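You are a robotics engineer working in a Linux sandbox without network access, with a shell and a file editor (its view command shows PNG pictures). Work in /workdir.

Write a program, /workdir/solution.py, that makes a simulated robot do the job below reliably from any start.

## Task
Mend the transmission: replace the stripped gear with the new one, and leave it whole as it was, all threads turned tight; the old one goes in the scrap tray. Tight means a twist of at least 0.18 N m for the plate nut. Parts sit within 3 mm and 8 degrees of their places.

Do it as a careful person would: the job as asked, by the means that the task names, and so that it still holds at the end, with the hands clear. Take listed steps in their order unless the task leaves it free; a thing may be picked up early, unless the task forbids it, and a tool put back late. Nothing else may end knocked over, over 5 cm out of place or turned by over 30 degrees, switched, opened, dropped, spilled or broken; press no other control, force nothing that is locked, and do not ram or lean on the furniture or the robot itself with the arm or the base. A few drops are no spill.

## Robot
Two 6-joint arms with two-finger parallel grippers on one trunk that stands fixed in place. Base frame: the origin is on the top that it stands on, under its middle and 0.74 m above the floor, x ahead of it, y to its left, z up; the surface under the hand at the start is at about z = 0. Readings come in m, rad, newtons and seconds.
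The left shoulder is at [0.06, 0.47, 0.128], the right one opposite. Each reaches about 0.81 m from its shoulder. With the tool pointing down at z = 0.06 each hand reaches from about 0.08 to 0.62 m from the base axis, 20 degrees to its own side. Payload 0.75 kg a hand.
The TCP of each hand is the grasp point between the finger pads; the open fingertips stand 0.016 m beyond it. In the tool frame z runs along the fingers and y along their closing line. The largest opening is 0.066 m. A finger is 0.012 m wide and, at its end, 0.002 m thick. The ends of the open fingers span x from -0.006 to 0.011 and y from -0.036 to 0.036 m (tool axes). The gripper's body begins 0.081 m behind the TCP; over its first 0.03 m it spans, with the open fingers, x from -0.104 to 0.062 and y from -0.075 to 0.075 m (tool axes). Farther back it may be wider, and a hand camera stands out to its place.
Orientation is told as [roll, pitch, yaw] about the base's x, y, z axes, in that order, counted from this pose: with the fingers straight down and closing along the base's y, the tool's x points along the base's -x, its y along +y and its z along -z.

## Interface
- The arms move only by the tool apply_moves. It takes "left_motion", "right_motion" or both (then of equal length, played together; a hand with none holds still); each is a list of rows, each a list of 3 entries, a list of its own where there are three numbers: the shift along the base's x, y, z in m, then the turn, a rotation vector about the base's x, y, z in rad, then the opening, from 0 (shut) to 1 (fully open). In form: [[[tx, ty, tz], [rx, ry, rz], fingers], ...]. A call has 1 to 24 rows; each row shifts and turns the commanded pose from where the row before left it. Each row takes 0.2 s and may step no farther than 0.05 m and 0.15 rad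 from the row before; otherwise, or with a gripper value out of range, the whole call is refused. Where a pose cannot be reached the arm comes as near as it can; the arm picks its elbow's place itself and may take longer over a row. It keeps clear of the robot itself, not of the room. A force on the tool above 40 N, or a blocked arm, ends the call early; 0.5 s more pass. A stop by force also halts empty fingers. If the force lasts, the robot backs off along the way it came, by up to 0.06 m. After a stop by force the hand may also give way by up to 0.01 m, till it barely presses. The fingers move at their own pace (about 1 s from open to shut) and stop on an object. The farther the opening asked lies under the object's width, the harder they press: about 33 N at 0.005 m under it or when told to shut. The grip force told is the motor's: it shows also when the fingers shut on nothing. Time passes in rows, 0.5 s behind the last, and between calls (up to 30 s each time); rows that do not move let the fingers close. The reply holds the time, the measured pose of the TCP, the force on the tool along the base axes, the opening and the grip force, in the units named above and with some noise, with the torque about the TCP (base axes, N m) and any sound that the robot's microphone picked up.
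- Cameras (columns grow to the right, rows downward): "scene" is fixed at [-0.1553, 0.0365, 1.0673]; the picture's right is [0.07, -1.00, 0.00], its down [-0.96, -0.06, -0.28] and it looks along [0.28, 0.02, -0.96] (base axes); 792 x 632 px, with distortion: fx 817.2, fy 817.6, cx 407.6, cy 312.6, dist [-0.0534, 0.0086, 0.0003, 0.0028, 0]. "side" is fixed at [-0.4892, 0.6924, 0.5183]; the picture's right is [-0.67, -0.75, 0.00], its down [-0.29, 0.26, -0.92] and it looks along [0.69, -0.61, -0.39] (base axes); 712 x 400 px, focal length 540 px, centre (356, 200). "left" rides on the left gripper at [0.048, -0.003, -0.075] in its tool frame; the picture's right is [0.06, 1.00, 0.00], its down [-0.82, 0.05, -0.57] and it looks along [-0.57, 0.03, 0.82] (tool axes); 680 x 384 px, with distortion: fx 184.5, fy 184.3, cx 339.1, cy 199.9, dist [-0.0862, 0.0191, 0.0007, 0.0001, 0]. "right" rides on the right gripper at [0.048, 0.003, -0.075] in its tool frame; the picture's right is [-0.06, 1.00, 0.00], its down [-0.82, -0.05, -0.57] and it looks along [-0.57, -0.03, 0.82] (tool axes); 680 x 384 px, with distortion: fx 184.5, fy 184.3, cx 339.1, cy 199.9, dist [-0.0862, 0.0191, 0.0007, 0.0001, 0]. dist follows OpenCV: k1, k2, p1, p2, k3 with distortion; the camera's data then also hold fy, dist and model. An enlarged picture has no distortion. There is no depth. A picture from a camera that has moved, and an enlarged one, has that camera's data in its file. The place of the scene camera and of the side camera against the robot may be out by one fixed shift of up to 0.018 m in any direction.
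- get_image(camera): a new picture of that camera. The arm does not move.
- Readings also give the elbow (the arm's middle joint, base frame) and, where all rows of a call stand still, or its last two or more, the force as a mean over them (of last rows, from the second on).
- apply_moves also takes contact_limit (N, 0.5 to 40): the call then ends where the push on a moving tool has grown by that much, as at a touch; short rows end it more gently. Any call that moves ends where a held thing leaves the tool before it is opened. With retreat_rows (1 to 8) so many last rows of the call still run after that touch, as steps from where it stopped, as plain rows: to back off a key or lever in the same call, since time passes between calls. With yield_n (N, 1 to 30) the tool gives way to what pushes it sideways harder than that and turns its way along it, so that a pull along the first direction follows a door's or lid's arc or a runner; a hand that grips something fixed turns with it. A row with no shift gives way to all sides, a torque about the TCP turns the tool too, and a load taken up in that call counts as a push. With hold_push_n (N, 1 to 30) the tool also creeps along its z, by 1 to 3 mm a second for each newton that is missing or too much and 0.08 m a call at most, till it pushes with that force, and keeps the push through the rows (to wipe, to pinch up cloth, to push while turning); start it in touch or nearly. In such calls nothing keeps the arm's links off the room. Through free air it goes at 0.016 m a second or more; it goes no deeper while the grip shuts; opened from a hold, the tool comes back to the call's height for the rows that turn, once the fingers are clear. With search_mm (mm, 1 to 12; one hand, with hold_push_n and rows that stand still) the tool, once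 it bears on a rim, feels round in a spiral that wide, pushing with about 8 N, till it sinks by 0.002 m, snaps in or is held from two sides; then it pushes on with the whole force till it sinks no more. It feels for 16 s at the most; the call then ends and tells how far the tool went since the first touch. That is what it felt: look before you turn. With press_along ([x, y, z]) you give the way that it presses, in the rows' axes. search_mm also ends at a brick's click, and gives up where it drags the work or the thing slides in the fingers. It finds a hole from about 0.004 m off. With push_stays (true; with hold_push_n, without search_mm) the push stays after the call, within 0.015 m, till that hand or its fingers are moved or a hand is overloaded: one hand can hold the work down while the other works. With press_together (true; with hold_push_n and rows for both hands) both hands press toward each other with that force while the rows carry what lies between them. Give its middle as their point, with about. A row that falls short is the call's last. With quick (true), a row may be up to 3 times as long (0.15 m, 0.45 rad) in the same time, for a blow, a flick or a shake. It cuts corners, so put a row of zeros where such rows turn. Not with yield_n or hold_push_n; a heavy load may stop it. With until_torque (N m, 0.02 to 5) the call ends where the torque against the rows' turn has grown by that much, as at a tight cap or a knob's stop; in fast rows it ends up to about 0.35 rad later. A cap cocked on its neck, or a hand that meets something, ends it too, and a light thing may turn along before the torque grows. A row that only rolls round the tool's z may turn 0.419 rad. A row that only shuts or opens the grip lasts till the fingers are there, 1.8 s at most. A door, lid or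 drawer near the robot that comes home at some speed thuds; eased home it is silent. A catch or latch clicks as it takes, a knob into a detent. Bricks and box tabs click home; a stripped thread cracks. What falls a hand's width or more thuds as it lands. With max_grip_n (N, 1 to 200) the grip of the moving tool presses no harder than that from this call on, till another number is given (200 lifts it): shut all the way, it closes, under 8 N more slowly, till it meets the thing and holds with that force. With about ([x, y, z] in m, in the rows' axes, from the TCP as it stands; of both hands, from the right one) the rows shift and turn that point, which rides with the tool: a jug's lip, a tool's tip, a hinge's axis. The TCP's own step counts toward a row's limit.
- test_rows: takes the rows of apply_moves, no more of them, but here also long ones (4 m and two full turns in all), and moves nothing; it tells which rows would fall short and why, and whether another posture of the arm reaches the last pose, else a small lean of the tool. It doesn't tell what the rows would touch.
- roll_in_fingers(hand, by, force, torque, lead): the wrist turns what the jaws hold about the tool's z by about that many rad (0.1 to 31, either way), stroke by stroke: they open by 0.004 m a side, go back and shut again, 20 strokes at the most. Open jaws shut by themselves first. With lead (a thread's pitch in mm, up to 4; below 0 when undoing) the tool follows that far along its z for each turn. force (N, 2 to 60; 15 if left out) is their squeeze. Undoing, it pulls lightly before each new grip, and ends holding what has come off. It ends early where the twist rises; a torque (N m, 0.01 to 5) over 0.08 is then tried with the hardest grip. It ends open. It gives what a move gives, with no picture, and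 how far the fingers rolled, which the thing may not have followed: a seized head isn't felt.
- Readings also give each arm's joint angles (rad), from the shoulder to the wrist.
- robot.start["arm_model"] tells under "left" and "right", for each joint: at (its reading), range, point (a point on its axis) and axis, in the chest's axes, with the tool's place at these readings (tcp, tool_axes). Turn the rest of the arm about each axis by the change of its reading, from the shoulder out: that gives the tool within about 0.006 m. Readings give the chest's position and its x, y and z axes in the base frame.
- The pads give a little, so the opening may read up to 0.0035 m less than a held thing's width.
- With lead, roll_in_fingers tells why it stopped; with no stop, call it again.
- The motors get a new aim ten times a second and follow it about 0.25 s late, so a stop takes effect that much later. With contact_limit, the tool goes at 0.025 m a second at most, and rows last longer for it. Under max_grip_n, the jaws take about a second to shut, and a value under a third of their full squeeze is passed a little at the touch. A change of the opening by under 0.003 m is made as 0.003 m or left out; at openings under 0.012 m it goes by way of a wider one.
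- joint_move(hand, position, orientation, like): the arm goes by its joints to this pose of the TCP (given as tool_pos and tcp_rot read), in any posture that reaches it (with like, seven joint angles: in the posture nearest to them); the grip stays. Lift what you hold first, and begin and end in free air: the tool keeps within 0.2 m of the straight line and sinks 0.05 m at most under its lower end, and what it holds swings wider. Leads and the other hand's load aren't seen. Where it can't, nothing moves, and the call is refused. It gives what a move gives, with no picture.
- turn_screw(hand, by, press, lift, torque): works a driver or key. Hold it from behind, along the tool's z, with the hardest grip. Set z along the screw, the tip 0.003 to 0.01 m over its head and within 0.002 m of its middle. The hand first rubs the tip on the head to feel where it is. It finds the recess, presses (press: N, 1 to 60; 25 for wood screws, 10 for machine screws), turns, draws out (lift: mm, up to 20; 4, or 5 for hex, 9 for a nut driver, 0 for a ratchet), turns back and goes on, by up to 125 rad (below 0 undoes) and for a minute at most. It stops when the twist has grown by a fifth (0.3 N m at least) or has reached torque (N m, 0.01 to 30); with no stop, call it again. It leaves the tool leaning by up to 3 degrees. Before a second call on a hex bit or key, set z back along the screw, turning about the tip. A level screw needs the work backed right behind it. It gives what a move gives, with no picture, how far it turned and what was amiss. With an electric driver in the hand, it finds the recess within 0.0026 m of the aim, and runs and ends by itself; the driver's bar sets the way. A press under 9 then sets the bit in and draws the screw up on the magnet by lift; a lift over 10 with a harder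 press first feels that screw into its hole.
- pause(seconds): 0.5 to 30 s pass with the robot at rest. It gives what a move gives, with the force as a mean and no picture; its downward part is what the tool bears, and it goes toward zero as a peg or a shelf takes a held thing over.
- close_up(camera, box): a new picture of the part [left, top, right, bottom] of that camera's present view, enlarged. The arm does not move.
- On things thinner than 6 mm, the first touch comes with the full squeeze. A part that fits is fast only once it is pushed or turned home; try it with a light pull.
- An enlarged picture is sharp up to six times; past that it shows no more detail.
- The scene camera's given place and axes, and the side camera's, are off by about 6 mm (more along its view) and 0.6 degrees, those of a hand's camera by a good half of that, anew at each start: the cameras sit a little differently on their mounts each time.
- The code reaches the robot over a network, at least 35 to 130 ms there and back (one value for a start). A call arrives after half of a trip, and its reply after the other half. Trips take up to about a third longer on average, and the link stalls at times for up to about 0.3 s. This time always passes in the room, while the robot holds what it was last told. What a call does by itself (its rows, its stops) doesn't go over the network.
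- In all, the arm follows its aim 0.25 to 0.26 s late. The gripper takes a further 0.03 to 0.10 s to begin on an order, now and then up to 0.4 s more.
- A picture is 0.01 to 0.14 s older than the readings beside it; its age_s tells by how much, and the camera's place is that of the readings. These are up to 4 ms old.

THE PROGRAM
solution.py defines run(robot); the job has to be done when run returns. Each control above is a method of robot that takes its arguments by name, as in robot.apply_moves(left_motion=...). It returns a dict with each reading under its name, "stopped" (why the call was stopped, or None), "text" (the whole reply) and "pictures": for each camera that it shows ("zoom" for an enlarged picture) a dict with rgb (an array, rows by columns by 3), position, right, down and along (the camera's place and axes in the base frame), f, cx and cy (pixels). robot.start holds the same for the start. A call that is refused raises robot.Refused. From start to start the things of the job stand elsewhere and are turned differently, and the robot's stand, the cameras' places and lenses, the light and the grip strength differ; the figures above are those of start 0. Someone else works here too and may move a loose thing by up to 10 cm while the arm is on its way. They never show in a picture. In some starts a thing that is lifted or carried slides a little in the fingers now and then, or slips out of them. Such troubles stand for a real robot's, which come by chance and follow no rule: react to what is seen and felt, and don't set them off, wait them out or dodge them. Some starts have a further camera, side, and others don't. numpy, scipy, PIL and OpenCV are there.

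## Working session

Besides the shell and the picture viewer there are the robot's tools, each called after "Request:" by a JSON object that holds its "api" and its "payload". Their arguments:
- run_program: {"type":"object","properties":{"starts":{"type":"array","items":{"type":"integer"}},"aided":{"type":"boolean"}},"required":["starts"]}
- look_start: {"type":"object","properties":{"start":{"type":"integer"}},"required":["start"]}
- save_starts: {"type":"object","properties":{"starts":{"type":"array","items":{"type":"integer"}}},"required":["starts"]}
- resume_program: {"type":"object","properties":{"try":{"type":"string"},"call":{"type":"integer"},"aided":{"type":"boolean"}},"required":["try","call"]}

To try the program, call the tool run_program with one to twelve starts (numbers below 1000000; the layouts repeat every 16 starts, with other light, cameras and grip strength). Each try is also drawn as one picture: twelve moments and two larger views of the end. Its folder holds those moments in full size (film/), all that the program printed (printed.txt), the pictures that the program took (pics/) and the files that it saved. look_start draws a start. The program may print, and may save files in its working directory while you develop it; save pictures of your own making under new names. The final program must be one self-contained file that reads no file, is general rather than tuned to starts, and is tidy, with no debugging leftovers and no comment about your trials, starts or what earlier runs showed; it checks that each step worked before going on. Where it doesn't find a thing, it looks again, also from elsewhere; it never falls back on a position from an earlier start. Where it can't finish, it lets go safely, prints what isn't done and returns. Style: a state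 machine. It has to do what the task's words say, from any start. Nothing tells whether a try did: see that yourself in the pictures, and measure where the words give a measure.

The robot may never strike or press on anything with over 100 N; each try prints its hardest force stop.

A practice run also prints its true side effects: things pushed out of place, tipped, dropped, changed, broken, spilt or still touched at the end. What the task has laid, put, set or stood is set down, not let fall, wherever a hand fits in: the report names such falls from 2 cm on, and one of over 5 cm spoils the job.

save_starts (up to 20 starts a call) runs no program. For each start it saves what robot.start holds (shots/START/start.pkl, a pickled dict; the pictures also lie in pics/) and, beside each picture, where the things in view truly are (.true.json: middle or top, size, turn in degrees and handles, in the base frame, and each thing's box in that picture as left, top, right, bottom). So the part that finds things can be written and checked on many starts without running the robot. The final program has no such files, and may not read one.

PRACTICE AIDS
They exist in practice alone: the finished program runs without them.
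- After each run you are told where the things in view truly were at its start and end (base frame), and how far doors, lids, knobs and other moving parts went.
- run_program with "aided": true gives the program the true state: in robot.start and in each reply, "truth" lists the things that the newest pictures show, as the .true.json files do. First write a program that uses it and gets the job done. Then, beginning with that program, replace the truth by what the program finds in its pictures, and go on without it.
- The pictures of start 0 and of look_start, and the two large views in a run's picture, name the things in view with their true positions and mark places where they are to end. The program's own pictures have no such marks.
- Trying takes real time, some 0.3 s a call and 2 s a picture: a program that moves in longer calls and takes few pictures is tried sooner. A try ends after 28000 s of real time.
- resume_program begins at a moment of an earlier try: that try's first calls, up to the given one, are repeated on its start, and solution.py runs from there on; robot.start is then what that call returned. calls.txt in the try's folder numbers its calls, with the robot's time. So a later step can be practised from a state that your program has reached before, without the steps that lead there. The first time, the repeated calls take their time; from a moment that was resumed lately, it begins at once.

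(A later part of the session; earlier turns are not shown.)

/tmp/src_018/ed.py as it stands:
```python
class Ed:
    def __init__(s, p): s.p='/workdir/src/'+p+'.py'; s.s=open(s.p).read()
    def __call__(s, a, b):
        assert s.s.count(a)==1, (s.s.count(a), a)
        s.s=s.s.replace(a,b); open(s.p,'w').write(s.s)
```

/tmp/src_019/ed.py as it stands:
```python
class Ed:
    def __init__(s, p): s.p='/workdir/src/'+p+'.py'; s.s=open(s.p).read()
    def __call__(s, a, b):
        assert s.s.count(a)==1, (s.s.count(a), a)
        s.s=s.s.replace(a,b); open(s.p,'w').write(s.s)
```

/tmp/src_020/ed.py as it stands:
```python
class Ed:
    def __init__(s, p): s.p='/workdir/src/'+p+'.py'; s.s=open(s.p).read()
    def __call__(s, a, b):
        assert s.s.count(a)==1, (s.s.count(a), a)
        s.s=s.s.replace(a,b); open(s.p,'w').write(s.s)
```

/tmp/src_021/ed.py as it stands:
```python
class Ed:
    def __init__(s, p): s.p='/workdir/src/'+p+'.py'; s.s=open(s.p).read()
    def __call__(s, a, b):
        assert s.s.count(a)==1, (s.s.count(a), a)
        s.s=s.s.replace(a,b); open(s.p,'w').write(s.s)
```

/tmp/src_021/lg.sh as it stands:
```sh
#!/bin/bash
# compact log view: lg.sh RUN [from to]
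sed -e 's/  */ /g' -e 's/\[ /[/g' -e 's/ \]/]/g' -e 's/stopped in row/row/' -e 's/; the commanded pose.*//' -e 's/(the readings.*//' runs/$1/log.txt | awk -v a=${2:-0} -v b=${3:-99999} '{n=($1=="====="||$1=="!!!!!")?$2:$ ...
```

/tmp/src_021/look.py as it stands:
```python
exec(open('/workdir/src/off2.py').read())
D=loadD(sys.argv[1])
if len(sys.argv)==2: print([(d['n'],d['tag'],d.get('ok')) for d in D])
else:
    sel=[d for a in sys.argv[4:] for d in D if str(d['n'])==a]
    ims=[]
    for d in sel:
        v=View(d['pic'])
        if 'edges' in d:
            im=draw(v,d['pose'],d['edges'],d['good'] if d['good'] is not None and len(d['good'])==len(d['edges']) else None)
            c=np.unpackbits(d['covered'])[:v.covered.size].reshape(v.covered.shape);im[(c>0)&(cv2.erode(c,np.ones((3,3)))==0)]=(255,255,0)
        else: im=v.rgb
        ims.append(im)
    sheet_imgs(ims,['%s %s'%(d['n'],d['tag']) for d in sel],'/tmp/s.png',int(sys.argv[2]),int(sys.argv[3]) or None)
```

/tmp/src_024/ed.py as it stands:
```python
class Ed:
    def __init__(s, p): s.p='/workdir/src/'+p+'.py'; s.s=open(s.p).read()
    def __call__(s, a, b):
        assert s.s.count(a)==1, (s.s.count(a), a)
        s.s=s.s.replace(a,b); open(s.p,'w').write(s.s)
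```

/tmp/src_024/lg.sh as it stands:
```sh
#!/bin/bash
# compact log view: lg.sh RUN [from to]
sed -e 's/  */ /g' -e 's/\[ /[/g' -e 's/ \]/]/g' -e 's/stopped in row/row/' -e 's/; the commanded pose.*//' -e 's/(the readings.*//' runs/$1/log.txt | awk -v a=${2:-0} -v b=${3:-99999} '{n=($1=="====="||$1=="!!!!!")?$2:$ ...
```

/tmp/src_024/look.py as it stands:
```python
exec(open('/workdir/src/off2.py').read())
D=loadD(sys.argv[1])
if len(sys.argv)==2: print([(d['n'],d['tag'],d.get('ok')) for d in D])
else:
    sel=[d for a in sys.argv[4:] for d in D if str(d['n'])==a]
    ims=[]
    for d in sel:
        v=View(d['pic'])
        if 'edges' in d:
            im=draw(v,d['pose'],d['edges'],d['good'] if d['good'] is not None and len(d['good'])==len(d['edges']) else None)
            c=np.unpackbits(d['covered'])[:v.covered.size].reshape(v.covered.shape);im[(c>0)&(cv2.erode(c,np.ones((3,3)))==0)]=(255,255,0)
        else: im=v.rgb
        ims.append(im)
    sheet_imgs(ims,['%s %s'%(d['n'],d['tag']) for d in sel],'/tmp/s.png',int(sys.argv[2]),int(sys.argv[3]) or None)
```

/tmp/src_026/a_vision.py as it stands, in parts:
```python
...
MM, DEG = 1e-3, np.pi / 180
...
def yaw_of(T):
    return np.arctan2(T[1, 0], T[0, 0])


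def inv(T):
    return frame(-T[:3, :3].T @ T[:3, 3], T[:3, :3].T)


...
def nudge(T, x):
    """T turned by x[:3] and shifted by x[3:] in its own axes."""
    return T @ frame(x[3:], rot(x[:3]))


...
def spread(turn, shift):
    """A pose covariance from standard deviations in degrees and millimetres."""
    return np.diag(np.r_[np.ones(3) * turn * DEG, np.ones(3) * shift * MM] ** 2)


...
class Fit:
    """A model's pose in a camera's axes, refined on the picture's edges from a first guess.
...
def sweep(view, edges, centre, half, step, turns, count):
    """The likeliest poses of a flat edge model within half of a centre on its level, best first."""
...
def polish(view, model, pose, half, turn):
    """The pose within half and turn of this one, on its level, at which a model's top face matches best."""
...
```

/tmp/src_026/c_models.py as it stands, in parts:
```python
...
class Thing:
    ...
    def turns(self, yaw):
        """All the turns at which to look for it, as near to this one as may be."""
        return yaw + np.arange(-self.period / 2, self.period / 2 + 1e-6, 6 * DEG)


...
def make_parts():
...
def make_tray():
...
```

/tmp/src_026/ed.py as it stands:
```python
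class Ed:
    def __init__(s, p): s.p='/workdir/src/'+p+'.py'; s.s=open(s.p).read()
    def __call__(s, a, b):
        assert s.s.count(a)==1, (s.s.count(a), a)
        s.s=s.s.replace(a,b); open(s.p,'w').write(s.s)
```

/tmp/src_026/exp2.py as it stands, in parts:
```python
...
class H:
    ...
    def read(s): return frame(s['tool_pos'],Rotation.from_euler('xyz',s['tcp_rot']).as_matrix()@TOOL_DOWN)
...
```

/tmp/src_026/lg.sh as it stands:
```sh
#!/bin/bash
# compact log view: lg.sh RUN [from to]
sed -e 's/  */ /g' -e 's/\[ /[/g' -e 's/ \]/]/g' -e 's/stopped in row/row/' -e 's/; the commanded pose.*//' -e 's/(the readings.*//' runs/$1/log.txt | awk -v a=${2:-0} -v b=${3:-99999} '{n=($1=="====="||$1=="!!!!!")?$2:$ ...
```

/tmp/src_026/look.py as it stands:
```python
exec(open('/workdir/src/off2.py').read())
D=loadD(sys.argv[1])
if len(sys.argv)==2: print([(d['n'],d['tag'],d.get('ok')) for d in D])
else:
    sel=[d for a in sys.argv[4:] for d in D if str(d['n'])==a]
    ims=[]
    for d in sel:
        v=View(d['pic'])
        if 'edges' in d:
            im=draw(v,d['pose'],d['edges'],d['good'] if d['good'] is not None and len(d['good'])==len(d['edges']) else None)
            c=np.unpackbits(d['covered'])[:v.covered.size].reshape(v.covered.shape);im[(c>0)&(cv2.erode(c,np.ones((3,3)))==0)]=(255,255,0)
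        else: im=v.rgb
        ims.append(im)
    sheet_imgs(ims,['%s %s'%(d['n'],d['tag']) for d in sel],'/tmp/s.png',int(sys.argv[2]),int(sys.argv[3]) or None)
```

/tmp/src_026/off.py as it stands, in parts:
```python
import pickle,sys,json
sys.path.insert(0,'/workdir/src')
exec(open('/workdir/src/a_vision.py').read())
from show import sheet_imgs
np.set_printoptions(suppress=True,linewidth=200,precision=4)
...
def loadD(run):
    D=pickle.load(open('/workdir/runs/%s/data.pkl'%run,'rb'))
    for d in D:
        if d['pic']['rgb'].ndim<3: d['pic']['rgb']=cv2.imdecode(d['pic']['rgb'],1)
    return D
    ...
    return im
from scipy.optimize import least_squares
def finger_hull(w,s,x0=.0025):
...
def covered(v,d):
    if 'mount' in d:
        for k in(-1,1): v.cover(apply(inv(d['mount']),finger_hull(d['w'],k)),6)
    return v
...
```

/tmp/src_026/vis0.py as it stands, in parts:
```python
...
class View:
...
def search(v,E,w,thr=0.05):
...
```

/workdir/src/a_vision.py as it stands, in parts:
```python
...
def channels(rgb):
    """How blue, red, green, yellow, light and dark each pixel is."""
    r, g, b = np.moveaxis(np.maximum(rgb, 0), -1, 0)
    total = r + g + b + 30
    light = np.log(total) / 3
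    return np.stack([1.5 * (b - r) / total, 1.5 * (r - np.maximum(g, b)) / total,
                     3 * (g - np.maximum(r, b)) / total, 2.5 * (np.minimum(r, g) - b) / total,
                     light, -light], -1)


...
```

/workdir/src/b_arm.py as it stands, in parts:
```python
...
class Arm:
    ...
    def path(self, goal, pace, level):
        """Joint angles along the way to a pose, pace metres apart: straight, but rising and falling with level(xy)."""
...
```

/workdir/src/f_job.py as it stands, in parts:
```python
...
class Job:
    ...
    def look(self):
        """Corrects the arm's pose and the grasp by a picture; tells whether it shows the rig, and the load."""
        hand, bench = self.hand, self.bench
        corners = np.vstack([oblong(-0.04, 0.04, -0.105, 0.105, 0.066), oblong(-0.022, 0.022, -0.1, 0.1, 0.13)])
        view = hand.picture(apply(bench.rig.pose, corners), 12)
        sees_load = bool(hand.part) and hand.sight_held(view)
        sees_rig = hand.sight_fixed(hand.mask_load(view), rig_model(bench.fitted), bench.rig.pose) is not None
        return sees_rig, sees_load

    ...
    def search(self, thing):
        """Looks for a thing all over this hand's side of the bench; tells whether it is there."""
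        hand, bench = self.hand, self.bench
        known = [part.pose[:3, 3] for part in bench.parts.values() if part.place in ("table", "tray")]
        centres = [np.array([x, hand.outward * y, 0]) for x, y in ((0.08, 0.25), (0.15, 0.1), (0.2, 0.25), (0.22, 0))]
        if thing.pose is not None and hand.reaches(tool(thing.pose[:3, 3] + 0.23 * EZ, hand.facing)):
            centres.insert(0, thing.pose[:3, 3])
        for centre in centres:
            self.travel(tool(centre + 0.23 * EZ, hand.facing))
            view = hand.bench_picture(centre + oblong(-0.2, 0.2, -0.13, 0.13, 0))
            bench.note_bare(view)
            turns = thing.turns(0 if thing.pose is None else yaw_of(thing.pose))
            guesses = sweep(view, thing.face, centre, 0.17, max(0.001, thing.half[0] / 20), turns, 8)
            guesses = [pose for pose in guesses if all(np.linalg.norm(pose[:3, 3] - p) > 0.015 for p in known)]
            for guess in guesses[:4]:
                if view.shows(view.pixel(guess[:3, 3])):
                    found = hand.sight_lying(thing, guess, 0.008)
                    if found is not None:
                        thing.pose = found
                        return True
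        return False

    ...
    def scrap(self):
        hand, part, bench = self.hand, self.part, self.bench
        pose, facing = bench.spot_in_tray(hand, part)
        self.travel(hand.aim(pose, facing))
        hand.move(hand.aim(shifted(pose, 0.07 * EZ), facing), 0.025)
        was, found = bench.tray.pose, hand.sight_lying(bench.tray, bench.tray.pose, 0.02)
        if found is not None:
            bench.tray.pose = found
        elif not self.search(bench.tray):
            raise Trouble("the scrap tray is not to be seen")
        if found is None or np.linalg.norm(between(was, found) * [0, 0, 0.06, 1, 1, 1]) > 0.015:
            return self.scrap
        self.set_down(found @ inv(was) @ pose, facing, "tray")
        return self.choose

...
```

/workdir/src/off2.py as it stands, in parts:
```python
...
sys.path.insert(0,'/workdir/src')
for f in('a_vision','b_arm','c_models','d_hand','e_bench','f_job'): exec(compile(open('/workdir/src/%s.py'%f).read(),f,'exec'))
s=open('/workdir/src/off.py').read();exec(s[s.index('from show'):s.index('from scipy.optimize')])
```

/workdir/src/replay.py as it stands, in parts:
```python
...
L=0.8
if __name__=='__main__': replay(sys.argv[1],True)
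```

View /tmp/s.png

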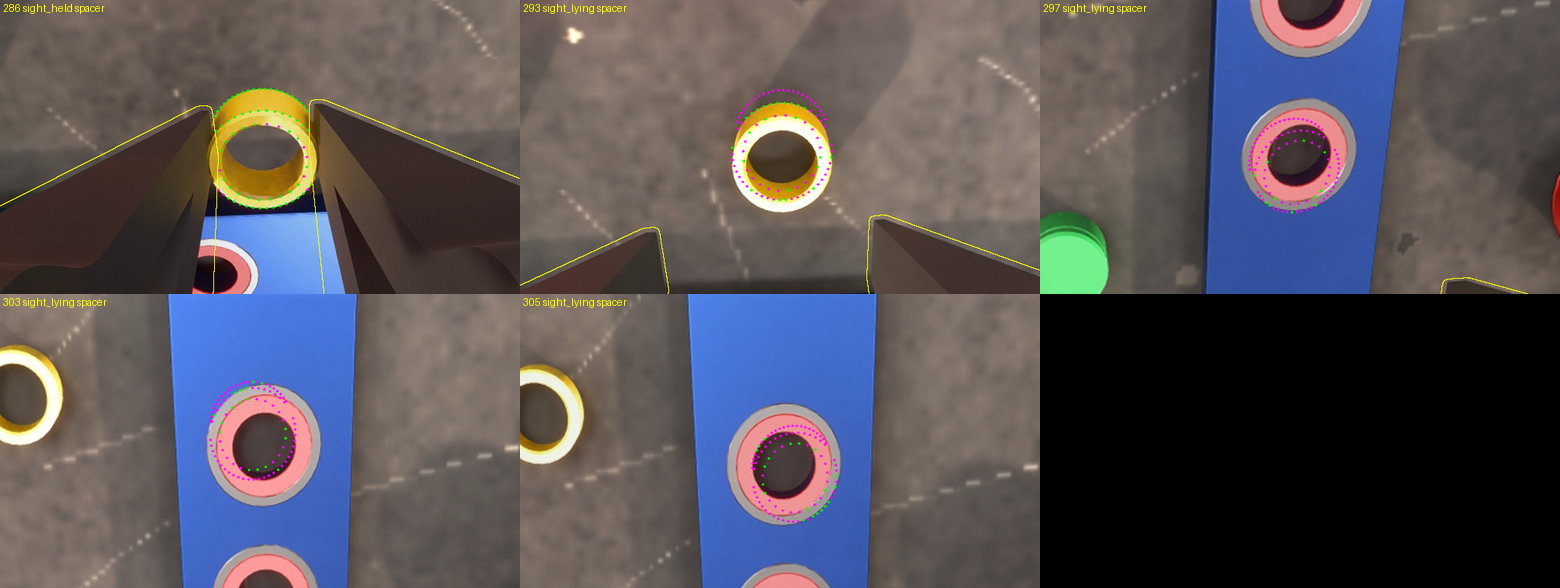

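```bash
cd /workdir; cp -r src /tmp/src_028; sed -n 1,32p src/off.py; ls runs | grep -E '^0(19|2[0-9])' | wc -l; ls runs/028_start137/pics | wc -l; ls runs/028_start137/pics | head -40 | tr '\n' ' '
cat > src/reg.py <<'EOF'
# offline regression: reg.py NAMES GAIN [runs-regex]
import sys,re,os,multiprocessing as mp
SRC=os.environ.get('SRC','/workdir/src')
import pickle,json,time
sys.path.insert(0,'/workdir/src')
for f in('a_vision','b_arm','c_models','d_hand','e_bench','f_job'): exec(compile(open(SRC+'/%s.py'%f).read(),f,'exec'))
s=open('/workdir/src/off.py').read();exec(s[s.index('from show'):s.index('from scipy.optimize')])
cv2.setNumThreads(1)
names=sys.argv[1].split(',');gain=float(sys.argv[2]);pat=sys.argv[3] if len(sys.argv)>3 else '^02[468]'
P=make_parts();P['scrap tray']=make_tray()
def one(run):
    out=[]
    try: D=loadD(run)
    except Exception: return out
    for d in D:
        kind,_,name=d['tag'].partition(' ')
        if name not in names or kind not in('sight_lying','sight_held'): continue
        if not d['ok'] and not (run=='028_start137' and d['n']==293): continue
        pic=dict(d['pic']);pic['rgb']=np.clip(pic['rgb'].astype(np.float32)*gain,0,255)
        v=View(pic);v.covered=np.unpackbits(d['covered'])[:v.covered.size].reshape(v.covered.shape).copy()
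        v.pose=d['after']@d['mount'];th=P[name];truth=v.pose@d['pose']
        if kind=='sight_lying':
            pose,half=d['args'][:2];best=None
            for k,guess in enumerate(sweep(v,th.face,pose[:3,3],half,0.0007,th.turns(yaw_of(pose)),3)):
                guess=polish(v,th.edges,guess,0.003,8*DEG*bool(th.period))
                f=Fit(v,th.edges,inv(v.pose)@guess,spread([.4,.4,3],[2,2,th.doubt+.4]))
                if best is None or f.share>best.share: best=f
                if f.share>=.55 and f.count>=30: best=f;break
        else:
            k=0;best=Fit(v,th.edges,d['pose'],spread([.7,.7,10],[1.2,.8,1.2]),nudge(d['pose'],np.r_[0,0,0,.0005,-.0004,0]))
        e=(v.pose@best.pose-truth)[:3,3]*1e3
        out.append((name,kind,run,d['n'],best.share,k,np.hypot(*e[:2]),e[2],best.count))
    return out
if __name__=='__main__':
    runs=sorted(r for r in os.listdir('/workdir/runs') if re.search(pat,r))
    R=[x for o in mp.Pool(2).map(one,runs,1) for x in o]
    for name in names:
        for kind in('sight_lying','sight_held'):
            r=[x for x in R if x[:2]==(name,kind)]
            if not r: continue
            a=np.array([x[4:] for x in r])
            print('%-12s %-11s n %3d share p0/5/50 %s later guess %d  xy p50/95/100 %s z mean %.2f'%(name,kind,len(r),np.percentile(a[:,0],[0,5,50]).round(2),(a[:,1]>0).sum(),np.percentile(a[:,2],[50,95,100]).round(2),a[:,3].mean()),
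                  'bad',[(x[2][4:],x[3],round(x[4],2),round(x[6],1)) for x in r if x[4]<.57 or x[6]>1.5][:6])
EOF
time OMP_NUM_THREADS=1 python3 src/reg.py spacer,pinion 1
```

```text
import pickle,sys,json
sys.path.insert(0,'/workdir/src')
exec(open('/workdir/src/a_vision.py').read())
from show import sheet_imgs
np.set_printoptions(suppress=True,linewidth=200,precision=4)
RIG=upright([.14,.06,0])
def loadD(run):
    D=pickle.load(open('/workdir/runs/%s/data.pkl'%run,'rb'))
    for d in D:
        if d['pic']['rgb'].ndim<3: d['pic']['rgb']=cv2.imdecode(d['pic']['rgb'],1)
    return D
def view_of(D,i):
    d=D[i];v=View(d['pic'])
    if 'true' in d:
        v.pose=d['true']@d['mount']
        for j in (i,i-1):
            if 'fit' in D[j] and np.allclose(D[j]['read'],d['read'],atol=3e-3): v.pose=D[j]['fit'];break
    return v
def rect(v,c,half,n=600,grid=True,gain=1.0):
    s=(np.arange(n)+.5)/n*2*half-half
    P=np.stack(np.broadcast_arrays(c[0]+s[None,:],c[1]-s[:,None],c[2]),-1)
    im=(255*(v.sample(v.pixel(P)).clip(0,255)/255)**(1/gain)).astype(np.uint8).copy()
    if grid:
        for r in np.arange(.005,half,.005): cv2.circle(im,(n//2*16-8,n//2*16-8),int(r/half*n/2*16),(0,255,0),1,cv2.LINE_AA,4)
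    return im
def draw(v,pose,edges,good=None,up=1):
    im=cv2.resize(v.rgb.clip(0,255).astype(np.uint8),None,fx=up,fy=up,interpolation=cv2.INTER_CUBIC)
    uv=(v.project(apply(pose,edges[:,:3]))+.5)*up-.5
    for k,p in enumerate(uv):
        if np.abs(p).max()<5000: cv2.circle(im,(int(p[0]*16),int(p[1]*16)),18,(0,255,0) if good is None or good[k] else (255,0,255),-1,cv2.LINE_AA,4)
    return im
from scipy.optimize import least_squares
68
342
000_left.json 000_left.png 000_right.json 000_right.png 000_scene.json 000_scene.png 000_side.json 000_side.png 003_zoom.json 003_zoom.png 007_zoom.json 007_zoom.png 009_zoom.json 009_zoom.png 011_zoom.json 011_zoom.png 014_zoom.json 014_zoom.png 016_zoom.json 016_zoom.png 018_zoom.json 018_zoom.png 023_zoom.json 023_zoom.png 025_zoom.json 025_zoom.png 028_zoom.json 028_zoom.png 030_zoom.json 030_zoom.png 034_zoom.json 034_zoom.png 035_zoom.json 035_zoom.png 039_zoom.json 039_zoom.png 040_zoom.json 040_zoom.png 044_zoom.json 044_zoom.png spacer       sight_lying n 102 share p0/5/50 [0.26 0.82 0.9 ] later guess 4  xy p50/95/100 [0.01 0.11 2.58] z mean -0.11 bad [('start125', 544, 0.3, np.float64(2.6)), ('start137', 293, 0.26, np.float64(0.8))]
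spacer       sight_held  n 201 share p0/5/50 [0.69 0.78 0.86] later guess 0  xy p50/95/100 [0.03 0.16 0.23] z mean -0.10 bad []
pinion       sight_lying n 102 share p0/5/50 [0.81 0.97 1.  ] later guess 0  xy p50/95/100 [0.01 0.02 0.04] z mean -0.01 bad []
pinion       sight_held  n 185 share p0/5/50 [0.91 0.95 0.99] later guess 0  xy p50/95/100 [0.04 0.1  0.22] z mean -0.03 bad []
real	0m8.412s
user	0m14.033s
sys	0m1.781s
```

```bash
cd /workdir; export OMP_NUM_THREADS=1; sed -i 's/round(x\[6\],1))/round(float(x[6]),1))/' src/reg.py; for g in 0.6 1 1.4 2; do echo gain $g; python3 src/reg.py "spacer,pinion,keeper,pulley,plate,left nut,right nut,output gear,old gear,new gear,scrap tray" $g | cut -c1-260; done
```

```text
gain 0.6
spacer       sight_lying n 102 share p0/5/50 [0.25 0.82 0.9 ] later guess 3  xy p50/95/100 [0.01 0.11 2.58] z mean -0.11 bad [('start125', 544, 0.3, 2.6), ('start137', 293, 0.25, 0.8)]
spacer       sight_held  n 201 share p0/5/50 [0.71 0.77 0.87] later guess 0  xy p50/95/100 [0.03 0.17 0.23] z mean -0.11 bad []
pinion       sight_lying n 102 share p0/5/50 [0.88 0.97 1.  ] later guess 0  xy p50/95/100 [0.01 0.02 0.03] z mean -0.01 bad []
pinion       sight_held  n 185 share p0/5/50 [0.91 0.95 0.99] later guess 0  xy p50/95/100 [0.04 0.1  0.22] z mean -0.03 bad []
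keeper       sight_lying n 105 share p0/5/50 [0.93 0.96 0.99] later guess 0  xy p50/95/100 [0.02 0.16 0.2 ] z mean 0.17 bad []
keeper       sight_held  n 197 share p0/5/50 [0.57 0.67 0.96] later guess 0  xy p50/95/100 [0.05 0.21 0.27] z mean 0.14 bad []
pulley       sight_lying n 102 share p0/5/50 [0.61 0.71 0.91] later guess 0  xy p50/95/100 [0.04 0.37 0.61] z mean -0.38 bad []
pulley       sight_held  n 203 share p0/5/50 [0.7  0.75 0.84] later guess 0  xy p50/95/100 [0.03 0.26 0.34] z mean -0.31 bad []
plate        sight_lying n 110 share p0/5/50 [0.83 0.86 0.92] later guess 0  xy p50/95/100 [0.   0.01 0.03] z mean -0.00 bad []
plate        sight_held  n 246 share p0/5/50 [0.83 0.88 0.93] later guess 0  xy p50/95/100 [0.01 0.02 0.04] z mean -0.00 bad []
left nut     sight_lying n 104 share p0/5/50 [0.7  0.76 0.91] later guess 0  xy p50/95/100 [0.01 0.03 0.04] z mean 0.01 bad []
left nut     sight_held  n 186 share p0/5/50 [0.8  0.91 0.97] later guess 0  xy p50/95/100 [0.01 0.06 0.09] z mean -0.00 bad []
right nut    sight_lying n 109 share p0/5/50 [0.8  0.84 0.94] later guess 0  xy p50/95/100 [0.01 0.04 0.08] z mean 0.01 bad []
right nut    sight_held  n 188 share p0/5/50 [0.84 0.92 0.98] later guess 0  xy p50/95/100 [0.01 0.05 0.08] z mean -0.00 bad []
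output gear  sight_lying n 103 share p0/5/50 [0.92 0.94 0.97] later guess 0  xy p50/95/100 [0.01 0.01 0.02] z mean 0.00 bad []
output gear  sight_held  n 202 share p0/5/50 [0.88 0.9  0.93] later guess 0  xy p50/95/100 [0.01 0.04 0.16] z mean 0.01 bad []
old gear     sight_lying n  67 share p0/5/50 [0.85 0.86 0.89] later guess 0  xy p50/95/100 [0.01 0.04 0.06] z mean 0.01 bad []
old gear     sight_held  n  68 share p0/5/50 [0.83 0.86 0.89] later guess 0  xy p50/95/100 [0.02 0.04 0.06] z mean 0.00 bad []
new gear     sight_lying n 108 share p0/5/50 [0.95 0.98 1.  ] later guess 0  xy p50/95/100 [0.   0.02 0.03] z mean -0.00 bad []
new gear     sight_held  n 113 share p0/5/50 [0.94 0.96 0.98] later guess 0  xy p50/95/100 [0.01 0.02 0.04] z mean -0.00 bad []
scrap tray   sight_lying n 125 share p0/5/50 [0.55 0.73 1.  ] later guess 3  xy p50/95/100 [0.01 1.93 4.07] z mean 0.11 bad [('start114', 31, 0.85, 3.2), ('start117', 31, 0.95, 2.1), ('start124', 422, 0.61, 2.0), ('start131', 31, 0.98, 2.0), ('start131', 384, 
gain 1
spacer       sight_lying n 102 share p0/5/50 [0.26 0.82 0.9 ] later guess 4  xy p50/95/100 [0.01 0.11 2.58] z mean -0.11 bad [('start125', 544, 0.3, 2.6), ('start137', 293, 0.26, 0.8)]
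spacer       sight_held  n 201 share p0/5/50 [0.69 0.78 0.86] later guess 0  xy p50/95/100 [0.03 0.16 0.23] z mean -0.10 bad []
pinion       sight_lying n 102 share p0/5/50 [0.81 0.97 1.  ] later guess 0  xy p50/95/100 [0.01 0.02 0.04] z mean -0.01 bad []
pinion       sight_held  n 185 share p0/5/50 [0.91 0.95 0.99] later guess 0  xy p50/95/100 [0.04 0.1  0.22] z mean -0.03 bad []
keeper       sight_lying n 105 share p0/5/50 [0.93 0.96 0.99] later guess 1  xy p50/95/100 [0.02 0.16 0.2 ] z mean 0.17 bad []
keeper       sight_held  n 197 share p0/5/50 [0.6  0.67 0.96] later guess 0  xy p50/95/100 [0.05 0.21 0.27] z mean 0.14 bad []
pulley       sight_lying n 102 share p0/5/50 [0.55 0.7  0.9 ] later guess 0  xy p50/95/100 [0.05 0.36 0.61] z mean -0.36 bad [('start119', 771, 0.55, 0.1)]
pulley       sight_held  n 203 share p0/5/50 [0.7  0.76 0.84] later guess 0  xy p50/95/100 [0.03 0.26 0.32] z mean -0.31 bad []
plate        sight_lying n 110 share p0/5/50 [0.84 0.86 0.92] later guess 0  xy p50/95/100 [0.   0.01 0.03] z mean -0.00 bad []
plate        sight_held  n 246 share p0/5/50 [0.83 0.88 0.93] later guess 0  xy p50/95/100 [0.01 0.02 0.04] z mean -0.00 bad []
left nut     sight_lying n 104 share p0/5/50 [0.72 0.76 0.91] later guess 0  xy p50/95/100 [0.01 0.03 0.04] z mean 0.00 bad []
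left nut     sight_held  n 186 share p0/5/50 [0.82 0.92 0.97] later guess 0  xy p50/95/100 [0.02 0.06 0.09] z mean -0.00 bad []
right nut    sight_lying n 109 share p0/5/50 [0.82 0.85 0.94] later guess 0  xy p50/95/100 [0.01 0.03 0.08] z mean 0.01 bad []
right nut    sight_held  n 188 share p0/5/50 [0.86 0.93 0.98] later guess 0  xy p50/95/100 [0.01 0.05 0.08] z mean -0.00 bad []
output gear  sight_lying n 103 share p0/5/50 [0.92 0.94 0.97] later guess 0  xy p50/95/100 [0.01 0.01 0.02] z mean 0.00 bad []
output gear  sight_held  n 202 share p0/5/50 [0.88 0.9  0.93] later guess 0  xy p50/95/100 [0.01 0.03 0.16] z mean 0.01 bad []
old gear     sight_lying n  67 share p0/5/50 [0.85 0.86 0.89] later guess 0  xy p50/95/100 [0.01 0.04 0.05] z mean 0.00 bad []
old gear     sight_held  n  68 share p0/5/50 [0.83 0.86 0.89] later guess 0  xy p50/95/100 [0.01 0.04 0.06] z mean 0.00 bad []
new gear     sight_lying n 108 share p0/5/50 [0.95 0.98 1.  ] later guess 0  xy p50/95/100 [0.   0.02 0.03] z mean -0.00 bad []
new gear     sight_held  n 113 share p0/5/50 [0.94 0.96 0.98] later guess 0  xy p50/95/100 [0.01 0.02 0.04] z mean -0.00 bad []
scrap tray   sight_lying n 125 share p0/5/50 [0.57 0.71 0.99] later guess 2  xy p50/95/100 [ 0.01  2.12 24.16] z mean 0.02 bad [('start114', 31, 0.85, 3.2), ('start117', 31, 0.95, 2.1), ('start117', 31, 0.97, 2.2), ('start124', 404, 0.89, 24.2), ('start124', 4
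gain 1.4
spacer       sight_lying n 102 share p0/5/50 [0.23 0.7  0.91] later guess 7  xy p50/95/100 [0.05 0.13 3.41] z mean 0.05 bad [('start125', 297, 0.27, 2.7), ('start125', 540, 0.23, 2.9), ('start125', 544, 0.28, 2.6), ('start125', 546, 0.28, 3.4), ('start137', 29
spacer       sight_held  n 201 share p0/5/50 [0.71 0.78 0.86] later guess 0  xy p50/95/100 [0.06 0.15 0.23] z mean -0.05 bad []
pinion       sight_lying n 102 share p0/5/50 [0.74 0.83 1.  ] later guess 0  xy p50/95/100 [0.04 0.15 0.2 ] z mean 0.18 bad []
pinion       sight_held  n 185 share p0/5/50 [0.7  0.89 0.99] later guess 0  xy p50/95/100 [0.06 0.12 0.21] z mean 0.01 bad []
keeper       sight_lying n 105 share p0/5/50 [0.35 0.96 0.99] later guess 10  xy p50/95/100 [0.03 0.16 0.62] z mean 0.19 bad [('start137', 209, 0.35, 0.6)]
keeper       sight_held  n 197 share p0/5/50 [0.58 0.68 0.96] later guess 0  xy p50/95/100 [0.07 0.2  0.27] z mean 0.06 bad []
pulley       sight_lying n 102 share p0/5/50 [0.58 0.71 0.88] later guess 0  xy p50/95/100 [0.06 0.37 0.65] z mean -0.26 bad []
pulley       sight_held  n 203 share p0/5/50 [0.69 0.76 0.83] later guess 0  xy p50/95/100 [0.05 0.24 0.32] z mean -0.24 bad []
plate        sight_lying n 110 share p0/5/50 [0.81 0.84 0.92] later guess 0  xy p50/95/100 [0.04 0.11 0.14] z mean 0.13 bad []
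plate        sight_held  n 246 share p0/5/50 [0.82 0.85 0.92] later guess 0  xy p50/95/100 [0.03 0.08 0.11] z mean 0.05 bad []
left nut     sight_lying n 104 share p0/5/50 [0.72 0.78 0.91] later guess 0  xy p50/95/100 [0.01 0.03 0.05] z mean 0.00 bad []
left nut     sight_held  n 186 share p0/5/50 [0.8  0.92 0.97] later guess 0  xy p50/95/100 [0.03 0.1  0.16] z mean -0.05 bad []
right nut    sight_lying n 109 share p0/5/50 [0.83 0.85 0.94] later guess 0  xy p50/95/100 [0.01 0.03 0.08] z mean 0.01 bad []
right nut    sight_held  n 188 share p0/5/50 [0.87 0.92 0.98] later guess 0  xy p50/95/100 [0.02 0.06 0.09] z mean -0.02 bad []
output gear  sight_lying n 103 share p0/5/50 [0.92 0.94 0.97] later guess 0  xy p50/95/100 [0.01 0.01 0.02] z mean 0.00 bad []
output gear  sight_held  n 202 share p0/5/50 [0.88 0.9  0.93] later guess 0  xy p50/95/100 [0.02 0.05 0.17] z mean 0.00 bad []
old gear     sight_lying n  67 share p0/5/50 [0.79 0.85 0.89] later guess 0  xy p50/95/100 [0.02 0.04 0.06] z mean 0.01 bad []
old gear     sight_held  n  68 share p0/5/50 [0.83 0.85 0.89] later guess 0  xy p50/95/100 [0.02 0.04 0.07] z mean 0.00 bad []
new gear     sight_lying n 108 share p0/5/50 [0.65 0.78 0.99] later guess 0  xy p50/95/100 [0.04 0.16 0.25] z mean 0.25 bad []
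new gear     sight_held  n 113 share p0/5/50 [0.6  0.8  0.97] later guess 0  xy p50/95/100 [0.04 0.1  0.28] z mean 0.07 bad []
scrap tray   sight_lying n 125 share p0/5/50 [0.61 0.75 0.97] later guess 0  xy p50/95/100 [ 0.84  3.91 24.27] z mean -1.36 bad [('start109', 31, 0.89, 1.6), ('start112', 887, 0.9, 1.9), ('start113', 399, 1.0, 2.1), ('start114', 31, 0.85, 3.2), ('start116', 31
gain 2
spacer       sight_lying n 102 share p0/5/50 [0.2  0.28 0.91] later guess 30  xy p50/95/100 [0.1  2.58 3.33] z mean 0.17 bad [('start119', 296, 0.28, 0.5), ('start119', 308, 0.26, 2.6), ('start119', 531, 0.39, 2.4), ('start125', 297, 0.24, 2.6), ('start125', 5
spacer       sight_held  n 201 share p0/5/50 [0.58 0.68 0.82] later guess 0  xy p50/95/100 [0.13 0.27 0.33] z mean 0.13 bad []
pinion       sight_lying n 102 share p0/5/50 [0.56 0.68 0.88] later guess 2  xy p50/95/100 [0.13 0.3  0.34] z mean 0.46 bad [('start139', 371, 0.56, 0.2)]
pinion       sight_held  n 185 share p0/5/50 [0.44 0.62 0.92] later guess 0  xy p50/95/100 [0.08 0.17 0.24] z mean 0.14 bad [('start135', 456, 0.51, 0.1), ('start135', 460, 0.44, 0.2), ('start135', 462, 0.49, 0.2), ('start139', 459, 0.49, 0.1)]
keeper       sight_lying n 105 share p0/5/50 [0.12 0.84 0.99] later guess 59  xy p50/95/100 [ 0.09  0.26 16.79] z mean 0.36 bad [('start125', 846, 0.35, 0.7), ('start131', 794, 0.32, 0.8), ('start137', 209, 0.15, 0.9), ('start138', 215, 0.12, 16.8)]
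keeper       sight_held  n 197 share p0/5/50 [0.57 0.66 0.92] later guess 0  xy p50/95/100 [0.12 0.29 0.47] z mean -0.03 bad []
pulley       sight_lying n 102 share p0/5/50 [0.62 0.73 0.84] later guess 0  xy p50/95/100 [0.19 0.69 0.75] z mean 0.44 bad []
pulley       sight_held  n 203 share p0/5/50 [0.56 0.68 0.8 ] later guess 0  xy p50/95/100 [0.13 0.27 0.53] z mean -0.10 bad [('start132', 733, 0.56, 0.3)]
plate        sight_lying n 110 share p0/5/50 [0.61 0.69 0.87] later guess 0  xy p50/95/100 [0.07 0.29 0.35] z mean 0.41 bad []
plate        sight_held  n 246 share p0/5/50 [0.55 0.68 0.84] later guess 0  xy p50/95/100 [0.06 0.16 0.61] z mean 0.14 bad [('start135', 273, 0.55, 0.1)]
left nut     sight_lying n 104 share p0/5/50 [0.72 0.78 0.92] later guess 0  xy p50/95/100 [0.01 0.03 0.04] z mean 0.01 bad []
left nut     sight_held  n 186 share p0/5/50 [0.78 0.9  0.97] later guess 0  xy p50/95/100 [0.06 0.24 0.3 ] z mean -0.15 bad []
right nut    sight_lying n 109 share p0/5/50 [0.84 0.86 0.94] later guess 0  xy p50/95/100 [0.01 0.03 0.08] z mean 0.01 bad []
right nut    sight_held  n 188 share p0/5/50 [0.87 0.92 0.98] later guess 0  xy p50/95/100 [0.05 0.15 0.23] z mean -0.09 bad []
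output gear  sight_lying n 103 share p0/5/50 [0.92 0.94 0.97] later guess 0  xy p50/95/100 [0.01 0.01 0.02] z mean 0.00 bad []
output gear  sight_held  n 202 share p0/5/50 [0.84 0.89 0.93] later guess 0  xy p50/95/100 [0.02 0.06 0.17] z mean -0.01 bad []
old gear     sight_lying n  67 share p0/5/50 [0.84 0.86 0.89] later guess 0  xy p50/95/100 [0.02 0.06 0.08] z mean 0.06 bad []
old gear     sight_held  n  68 share p0/5/50 [0.79 0.81 0.88] later guess 0  xy p50/95/100 [0.02 0.06 0.08] z mean 0.02 bad []
new gear     sight_lying n 108 share p0/5/50 [0.42 0.56 0.79] later guess 4  xy p50/95/100 [0.11 0.37 0.52] z mean 0.72 bad [('start116', 418, 0.57, 0.3), ('start123', 388, 0.51, 0.3), ('start129', 35, 0.56, 0.3), ('start135', 36, 0.54, 0.2), ('start135', 415,
new gear     sight_held  n 113 share p0/5/50 [0.34 0.57 0.8 ] later guess 0  xy p50/95/100 [0.05 0.26 0.39] z mean 0.23 bad [('start123', 399, 0.56, 0.4), ('start123', 401, 0.41, 0.2), ('start133', 408, 0.55, 0.2), ('start139', 423, 0.34, 0.1), ('start139', 42
scrap tray   sight_lying n 125 share p0/5/50 [0.35 0.65 0.91] later guess 3  xy p50/95/100 [ 2.52  4.51 27.52] z mean -1.10 bad [('start109', 31, 0.97, 1.6), ('start109', 386, 0.98, 4.0), ('start112', 394, 0.81, 3.8), ('start112', 396, 0.83, 3.3), ('start112',
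```

```bash
cd /workdir; export OMP_NUM_THREADS=1; cat > /tmp/e.py <<'EOF'
exec(open('/workdir/src/ed.py').read()); rep=Ed('a_vision')
rep('''    """How blue, red, green, yellow, light and dark each pixel is."""''','''    """How blue, red, green, yellow, light and dark each pixel is; glare counts toward green and yellow."""''')
rep('''3 * (g - np.maximum(r, b)) / total, 2.5 * (np.minimum(r, g) - b) / total,
                     light, -light], -1)''','''3 * (g - np.maximum(r, b)) / total + light, 2.5 * (np.minimum(r, g) - b) / total + light,
                     light, -light], -1)''')
EOF
python3 /tmp/e.py; for g in 0.6 1 1.4 2; do echo gain $g; python3 src/reg.py "spacer,pinion,keeper" $g | cut -c1-260; done; python3 src/reg.py "pulley,plate,left nut,right nut,output gear,old gear,new gear" 1 | cut -c1-200
```

```text
gain 0.6
spacer       sight_lying n 102 share p0/5/50 [0.8  0.84 0.91] later guess 0  xy p50/95/100 [0.01 0.11 2.17] z mean -0.12 bad [('start137', 293, 0.9, 2.2)]
spacer       sight_held  n 201 share p0/5/50 [0.69 0.78 0.87] later guess 0  xy p50/95/100 [0.04 0.16 0.23] z mean -0.10 bad []
pinion       sight_lying n 102 share p0/5/50 [0.81 0.83 1.  ] later guess 0  xy p50/95/100 [0.01 0.03 0.04] z mean 0.00 bad []
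pinion       sight_held  n 185 share p0/5/50 [0.91 0.95 0.99] later guess 0  xy p50/95/100 [0.04 0.1  0.22] z mean -0.03 bad []
keeper       sight_lying n 105 share p0/5/50 [0.93 0.96 0.99] later guess 0  xy p50/95/100 [0.02 0.16 0.2 ] z mean 0.17 bad []
keeper       sight_held  n 197 share p0/5/50 [0.6  0.66 0.96] later guess 0  xy p50/95/100 [0.04 0.21 0.27] z mean 0.13 bad []
gain 1
spacer       sight_lying n 102 share p0/5/50 [0.8  0.84 0.91] later guess 0  xy p50/95/100 [0.01 0.11 2.17] z mean -0.12 bad [('start137', 293, 0.9, 2.2)]
spacer       sight_held  n 201 share p0/5/50 [0.69 0.78 0.87] later guess 0  xy p50/95/100 [0.04 0.17 0.23] z mean -0.10 bad []
pinion       sight_lying n 102 share p0/5/50 [0.81 0.83 1.  ] later guess 0  xy p50/95/100 [0.01 0.03 0.04] z mean 0.00 bad []
pinion       sight_held  n 185 share p0/5/50 [0.91 0.95 0.99] later guess 0  xy p50/95/100 [0.04 0.1  0.22] z mean -0.03 bad []
keeper       sight_lying n 105 share p0/5/50 [0.93 0.96 0.99] later guess 0  xy p50/95/100 [0.02 0.16 0.2 ] z mean 0.17 bad []
keeper       sight_held  n 197 share p0/5/50 [0.6  0.67 0.96] later guess 0  xy p50/95/100 [0.05 0.21 0.27] z mean 0.13 bad []
gain 1.4
spacer       sight_lying n 102 share p0/5/50 [0.68 0.83 0.94] later guess 0  xy p50/95/100 [0.04 0.09 2.12] z mean 0.06 bad [('start137', 293, 0.68, 2.1)]
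spacer       sight_held  n 201 share p0/5/50 [0.73 0.78 0.87] later guess 0  xy p50/95/100 [0.06 0.15 0.23] z mean -0.05 bad []
pinion       sight_lying n 102 share p0/5/50 [0.74 0.79 1.  ] later guess 0  xy p50/95/100 [0.04 0.13 0.2 ] z mean 0.18 bad []
pinion       sight_held  n 185 share p0/5/50 [0.7  0.89 0.99] later guess 0  xy p50/95/100 [0.06 0.12 0.21] z mean 0.01 bad []
keeper       sight_lying n 105 share p0/5/50 [0.93 0.96 0.99] later guess 0  xy p50/95/100 [0.02 0.16 0.21] z mean 0.19 bad []
keeper       sight_held  n 197 share p0/5/50 [0.6  0.67 0.96] later guess 0  xy p50/95/100 [0.07 0.2  0.26] z mean 0.05 bad []
gain 2
spacer       sight_lying n 102 share p0/5/50 [0.21 0.63 0.95] later guess 8  xy p50/95/100 [0.1  0.21 2.41] z mean 0.23 bad [('start119', 308, 0.35, 0.7), ('start125', 540, 0.35, 0.4), ('start125', 544, 0.32, 2.4), ('start137', 293, 0.21, 2.2)]
spacer       sight_held  n 201 share p0/5/50 [0.57 0.68 0.83] later guess 0  xy p50/95/100 [0.13 0.28 0.46] z mean 0.14 bad []
pinion       sight_lying n 102 share p0/5/50 [0.59 0.65 0.9 ] later guess 0  xy p50/95/100 [0.13 0.3  0.35] z mean 0.45 bad []
pinion       sight_held  n 185 share p0/5/50 [0.44 0.61 0.92] later guess 0  xy p50/95/100 [0.08 0.17 0.24] z mean 0.14 bad [('start135', 456, 0.52, 0.1), ('start135', 460, 0.44, 0.2), ('start135', 462, 0.49, 0.2), ('start139', 459, 0.49, 0.1)]
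keeper       sight_lying n 105 share p0/5/50 [0.74 0.91 0.99] later guess 31  xy p50/95/100 [0.08 0.2  0.29] z mean 0.36 bad []
keeper       sight_held  n 197 share p0/5/50 [0.55 0.67 0.92] later guess 0  xy p50/95/100 [0.11 0.28 0.44] z mean -0.05 bad [('start117', 870, 0.55, 0.3)]
pulley       sight_lying n 102 share p0/5/50 [0.55 0.7  0.9 ] later guess 0  xy p50/95/100 [0.05 0.36 0.61] z mean -0.36 bad [('start119', 771, 0.55, 0.1)]
pulley       sight_held  n 203 share p0/5/50 [0.7  0.76 0.84] later guess 0  xy p50/95/100 [0.03 0.26 0.32] z mean -0.31 bad []
plate        sight_lying n 110 share p0/5/50 [0.84 0.86 0.92] later guess 0  xy p50/95/100 [0.   0.01 0.03] z mean -0.00 bad []
plate        sight_held  n 246 share p0/5/50 [0.83 0.88 0.93] later guess 0  xy p50/95/100 [0.01 0.02 0.04] z mean -0.00 bad []
left nut     sight_lying n 104 share p0/5/50 [0.73 0.81 0.92] later guess 0  xy p50/95/100 [0.01 0.03 0.05] z mean 0.00 bad []
left nut     sight_held  n 186 share p0/5/50 [0.87 0.92 0.97] later guess 0  xy p50/95/100 [0.01 0.06 0.09] z mean -0.00 bad []
right nut    sight_lying n 109 share p0/5/50 [0.84 0.86 0.94] later guess 0  xy p50/95/100 [0.01 0.03 0.08] z mean 0.01 bad []
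right nut    sight_held  n 188 share p0/5/50 [0.87 0.94 0.98] later guess 0  xy p50/95/100 [0.01 0.05 0.08] z mean -0.00 bad []
output gear  sight_lying n 103 share p0/5/50 [0.92 0.94 0.97] later guess 0  xy p50/95/100 [0.01 0.01 0.02] z mean 0.00 bad []
output gear  sight_held  n 202 share p0/5/50 [0.88 0.9  0.93] later guess 0  xy p50/95/100 [0.01 0.04 0.16] z mean 0.01 bad []
old gear     sight_lying n  67 share p0/5/50 [0.86 0.86 0.89] later guess 0  xy p50/95/100 [0.01 0.04 0.05] z mean 0.01 bad []
old gear     sight_held  n  68 share p0/5/50 [0.86 0.86 0.89] later guess 0  xy p50/95/100 [0.01 0.04 0.06] z mean 0.00 bad []
new gear     sight_lying n 108 share p0/5/50 [0.95 0.98 1.  ] later guess 0  xy p50/95/100 [0.   0.02 0.03] z mean -0.00 bad []
new gear     sight_held  n 113 share p0/5/50 [0.95 0.96 0.99] later guess 0  xy p50/95/100 [0.01 0.02 0.04] z mean -0.01 bad []
```

```bash
cd /workdir; export OMP_NUM_THREADS=1; python3 src/reg.py "scrap tray" 1; grep -h "sight_lying scrap tray" runs/02[68]*/log.txt | cut -c1-170 | awk '{$2="";$3="";$4=""; print}' | sort -k4 -n | head -12; src/lg.sh 026_start124 400 412 200; python3 src/look.py 026_start124 3 520 31 404 422 
```

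```text
scrap tray   sight_lying n 125 share p0/5/50 [0.57 0.71 0.99] later guess 2  xy p50/95/100 [ 0.01  2.12 24.16] z mean 0.02 bad [('start114', 31, 0.85, 3.2), ('start117', 31, 0.95, 2.1), ('start117', 31, 0.97, 2.2), ('start124', 404, 0.89, 24.2), ('start124', 422, 0.57, 2.0), ('start131', 31, 0.98, 2.0)]
32    False share 0.00 n 0 strain 0.0 fits 1 1.7s moved [0. 0. 0.] [0. 0. 0.]
34    False share 0.00 n 0 strain 0.0 fits 1 1.4s moved [0. 0. 0.] [0. 0. 0.]
34    False share 0.00 n 0 strain 0.0 fits 1 1.8s moved [0. 0. 0.] [0. 0. 0.]
31    False share 0.01 n 1 strain 0.0 fits 1 1.2s moved [0. 0. 0.] [0. 0. 0.]
32    False share 0.01 n 1 strain 0.0 fits 1 0.9s moved [0. 0. 0.] [0. 0. 0.]
33    False share 0.01 n 1 strain 0.0 fits 1 1.5s moved [0. 0. 0.] [0. 0. 0.]
33    False share 0.02 n 2 strain 0.0 fits 1 1.6s moved [0. 0. 0.] [0. 0. 0.]
33    False share 0.07 n 6 strain 0.0 fits 1 1.4s moved [0. 0. 0.] [0. 0. 0.]
31    False share 0.08 n 5 strain 0.0 fits 1 1.0s moved [0. 0. 0.] [0. 0. 0.]
34    False share 0.08 n 7 strain 0.0 fits 1 1.1s moved [0. 0. 0.] [0. 0. 0.]
382    False share 0.13 n 4 strain 0.1 fits 1 0.9s moved [0. 0. 0.] [0. 0. 0.]
400    False share 0.14 n 10 strain 2.0 fits 1 0.9s moved [0. 0. 0.] [0. 0. 0.]
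400 sight_lying scrap tray False share 0.14 n 10 strain 2.0 fits 1 0.9s moved [0. 0. 0.] [0. 0. 0.]
401 sight_lying scrap tray True share 0.83 n 34 strain 0.0 fits 1 1.3s moved [0.1 -0. 0.] [0.01 0. 0.01] at [219.3 -12. 0.] 94.2 off [10.4 -7.7 0.]
===== 401 scrap old gear
402 r travel<scrap t551 [225.5 -12. 172.6] [0.2 0.1 -0.] load [227.7 -12. 149.6] [0.1 0.2 149.9] lag [0.9 -1.9 4.9] F [0.5, 3.2, 0.9] Mz -0.02 w 0.0518 33.4 
403 r scrap t552 [226. -11.9 98.1] [0.4 0. -0.3] load [228.2 -11.8 75.1] [-0.1 0.2 149.6] lag [-1.2 -0.6 4.6] F [0.4, 0.7, 0.1] Mz 0.0 w 0.0518 32.9 
404 sight_lying scrap tray True share 0.83 n 30 strain 0.2 fits 1 1.1s moved [0. 0. 0.2] [-0.02 -0.01 -0.] at [211.6 -3.1 0.] -175.9 off [-7.7 8.9 0.]
===== 404 scrap old gear
405 r rise<travel<scrap t554 [225.4 -12.2 165.4] [-0.1 0.2 -0.2] load [227.5 -12.3 142.4] [0.5 0.3 149.7] lag [1.1 -1.2 24.3] F [0.2, 1.0, -5.0] Mz 0.01 w 0.0518 33.2 
406 r travel<scrap t555 [216.9 -3.8 186.9] [0.2 0.1 -0.2] load [219. -3.8 163.9] [0.1 0.3 149.8] lag [-0. 1.1 10.] F [-2.2, -9.9, -5.3] Mz 0.0 w 0.0518 32.6 
407 r scrap t556 [217.8 -3.8 98.9] [0.5 0. -0.1] load [220. -3.7 75.9] [-0.2 0.2 149.9] lag [1.4 0.8 4.4] F [0.2, 0.8, 0.1] Mz -0.06 w 0.0518 33.4 
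408 sight_lying scrap tray False share 0.24 n 9 strain 0.0 fits 1 1.4s moved [0. 0. 0.] [0. 0. 0.]
409 r rise<travel<search t558 [217.7 -3.9 182.3] [-0.1 0.1 0.] load [219.9 -4. 159.3] [0.4 0.4 150.] lag [1.4 0.7 12.5] F [-2.7, -6.9, -4.6] Mz 0.02 w 0.0518 33.1 
410 r travel<search<scrap t560 [213.3 -2.3 231.2] [-0. 0.1 89.8] load [213.4 -0.2 208.2] [0.3 0.4 -120.2] lag [-2.5 -0.9 9.6] F [-2.8, -10.0, -6.3] Mz 0.02 w 0.0518 32.2 
412 sight_lying scrap tray True share 0.81 n 46 strain 0.8 fits 1 0.8s moved [-0. -0.1 0.3] [0.01 -0.02 -0.] at [232.4 -0.6 0.] -176.0 off [-1.7 2.6 0.]
===== 412 scrap old gear
```

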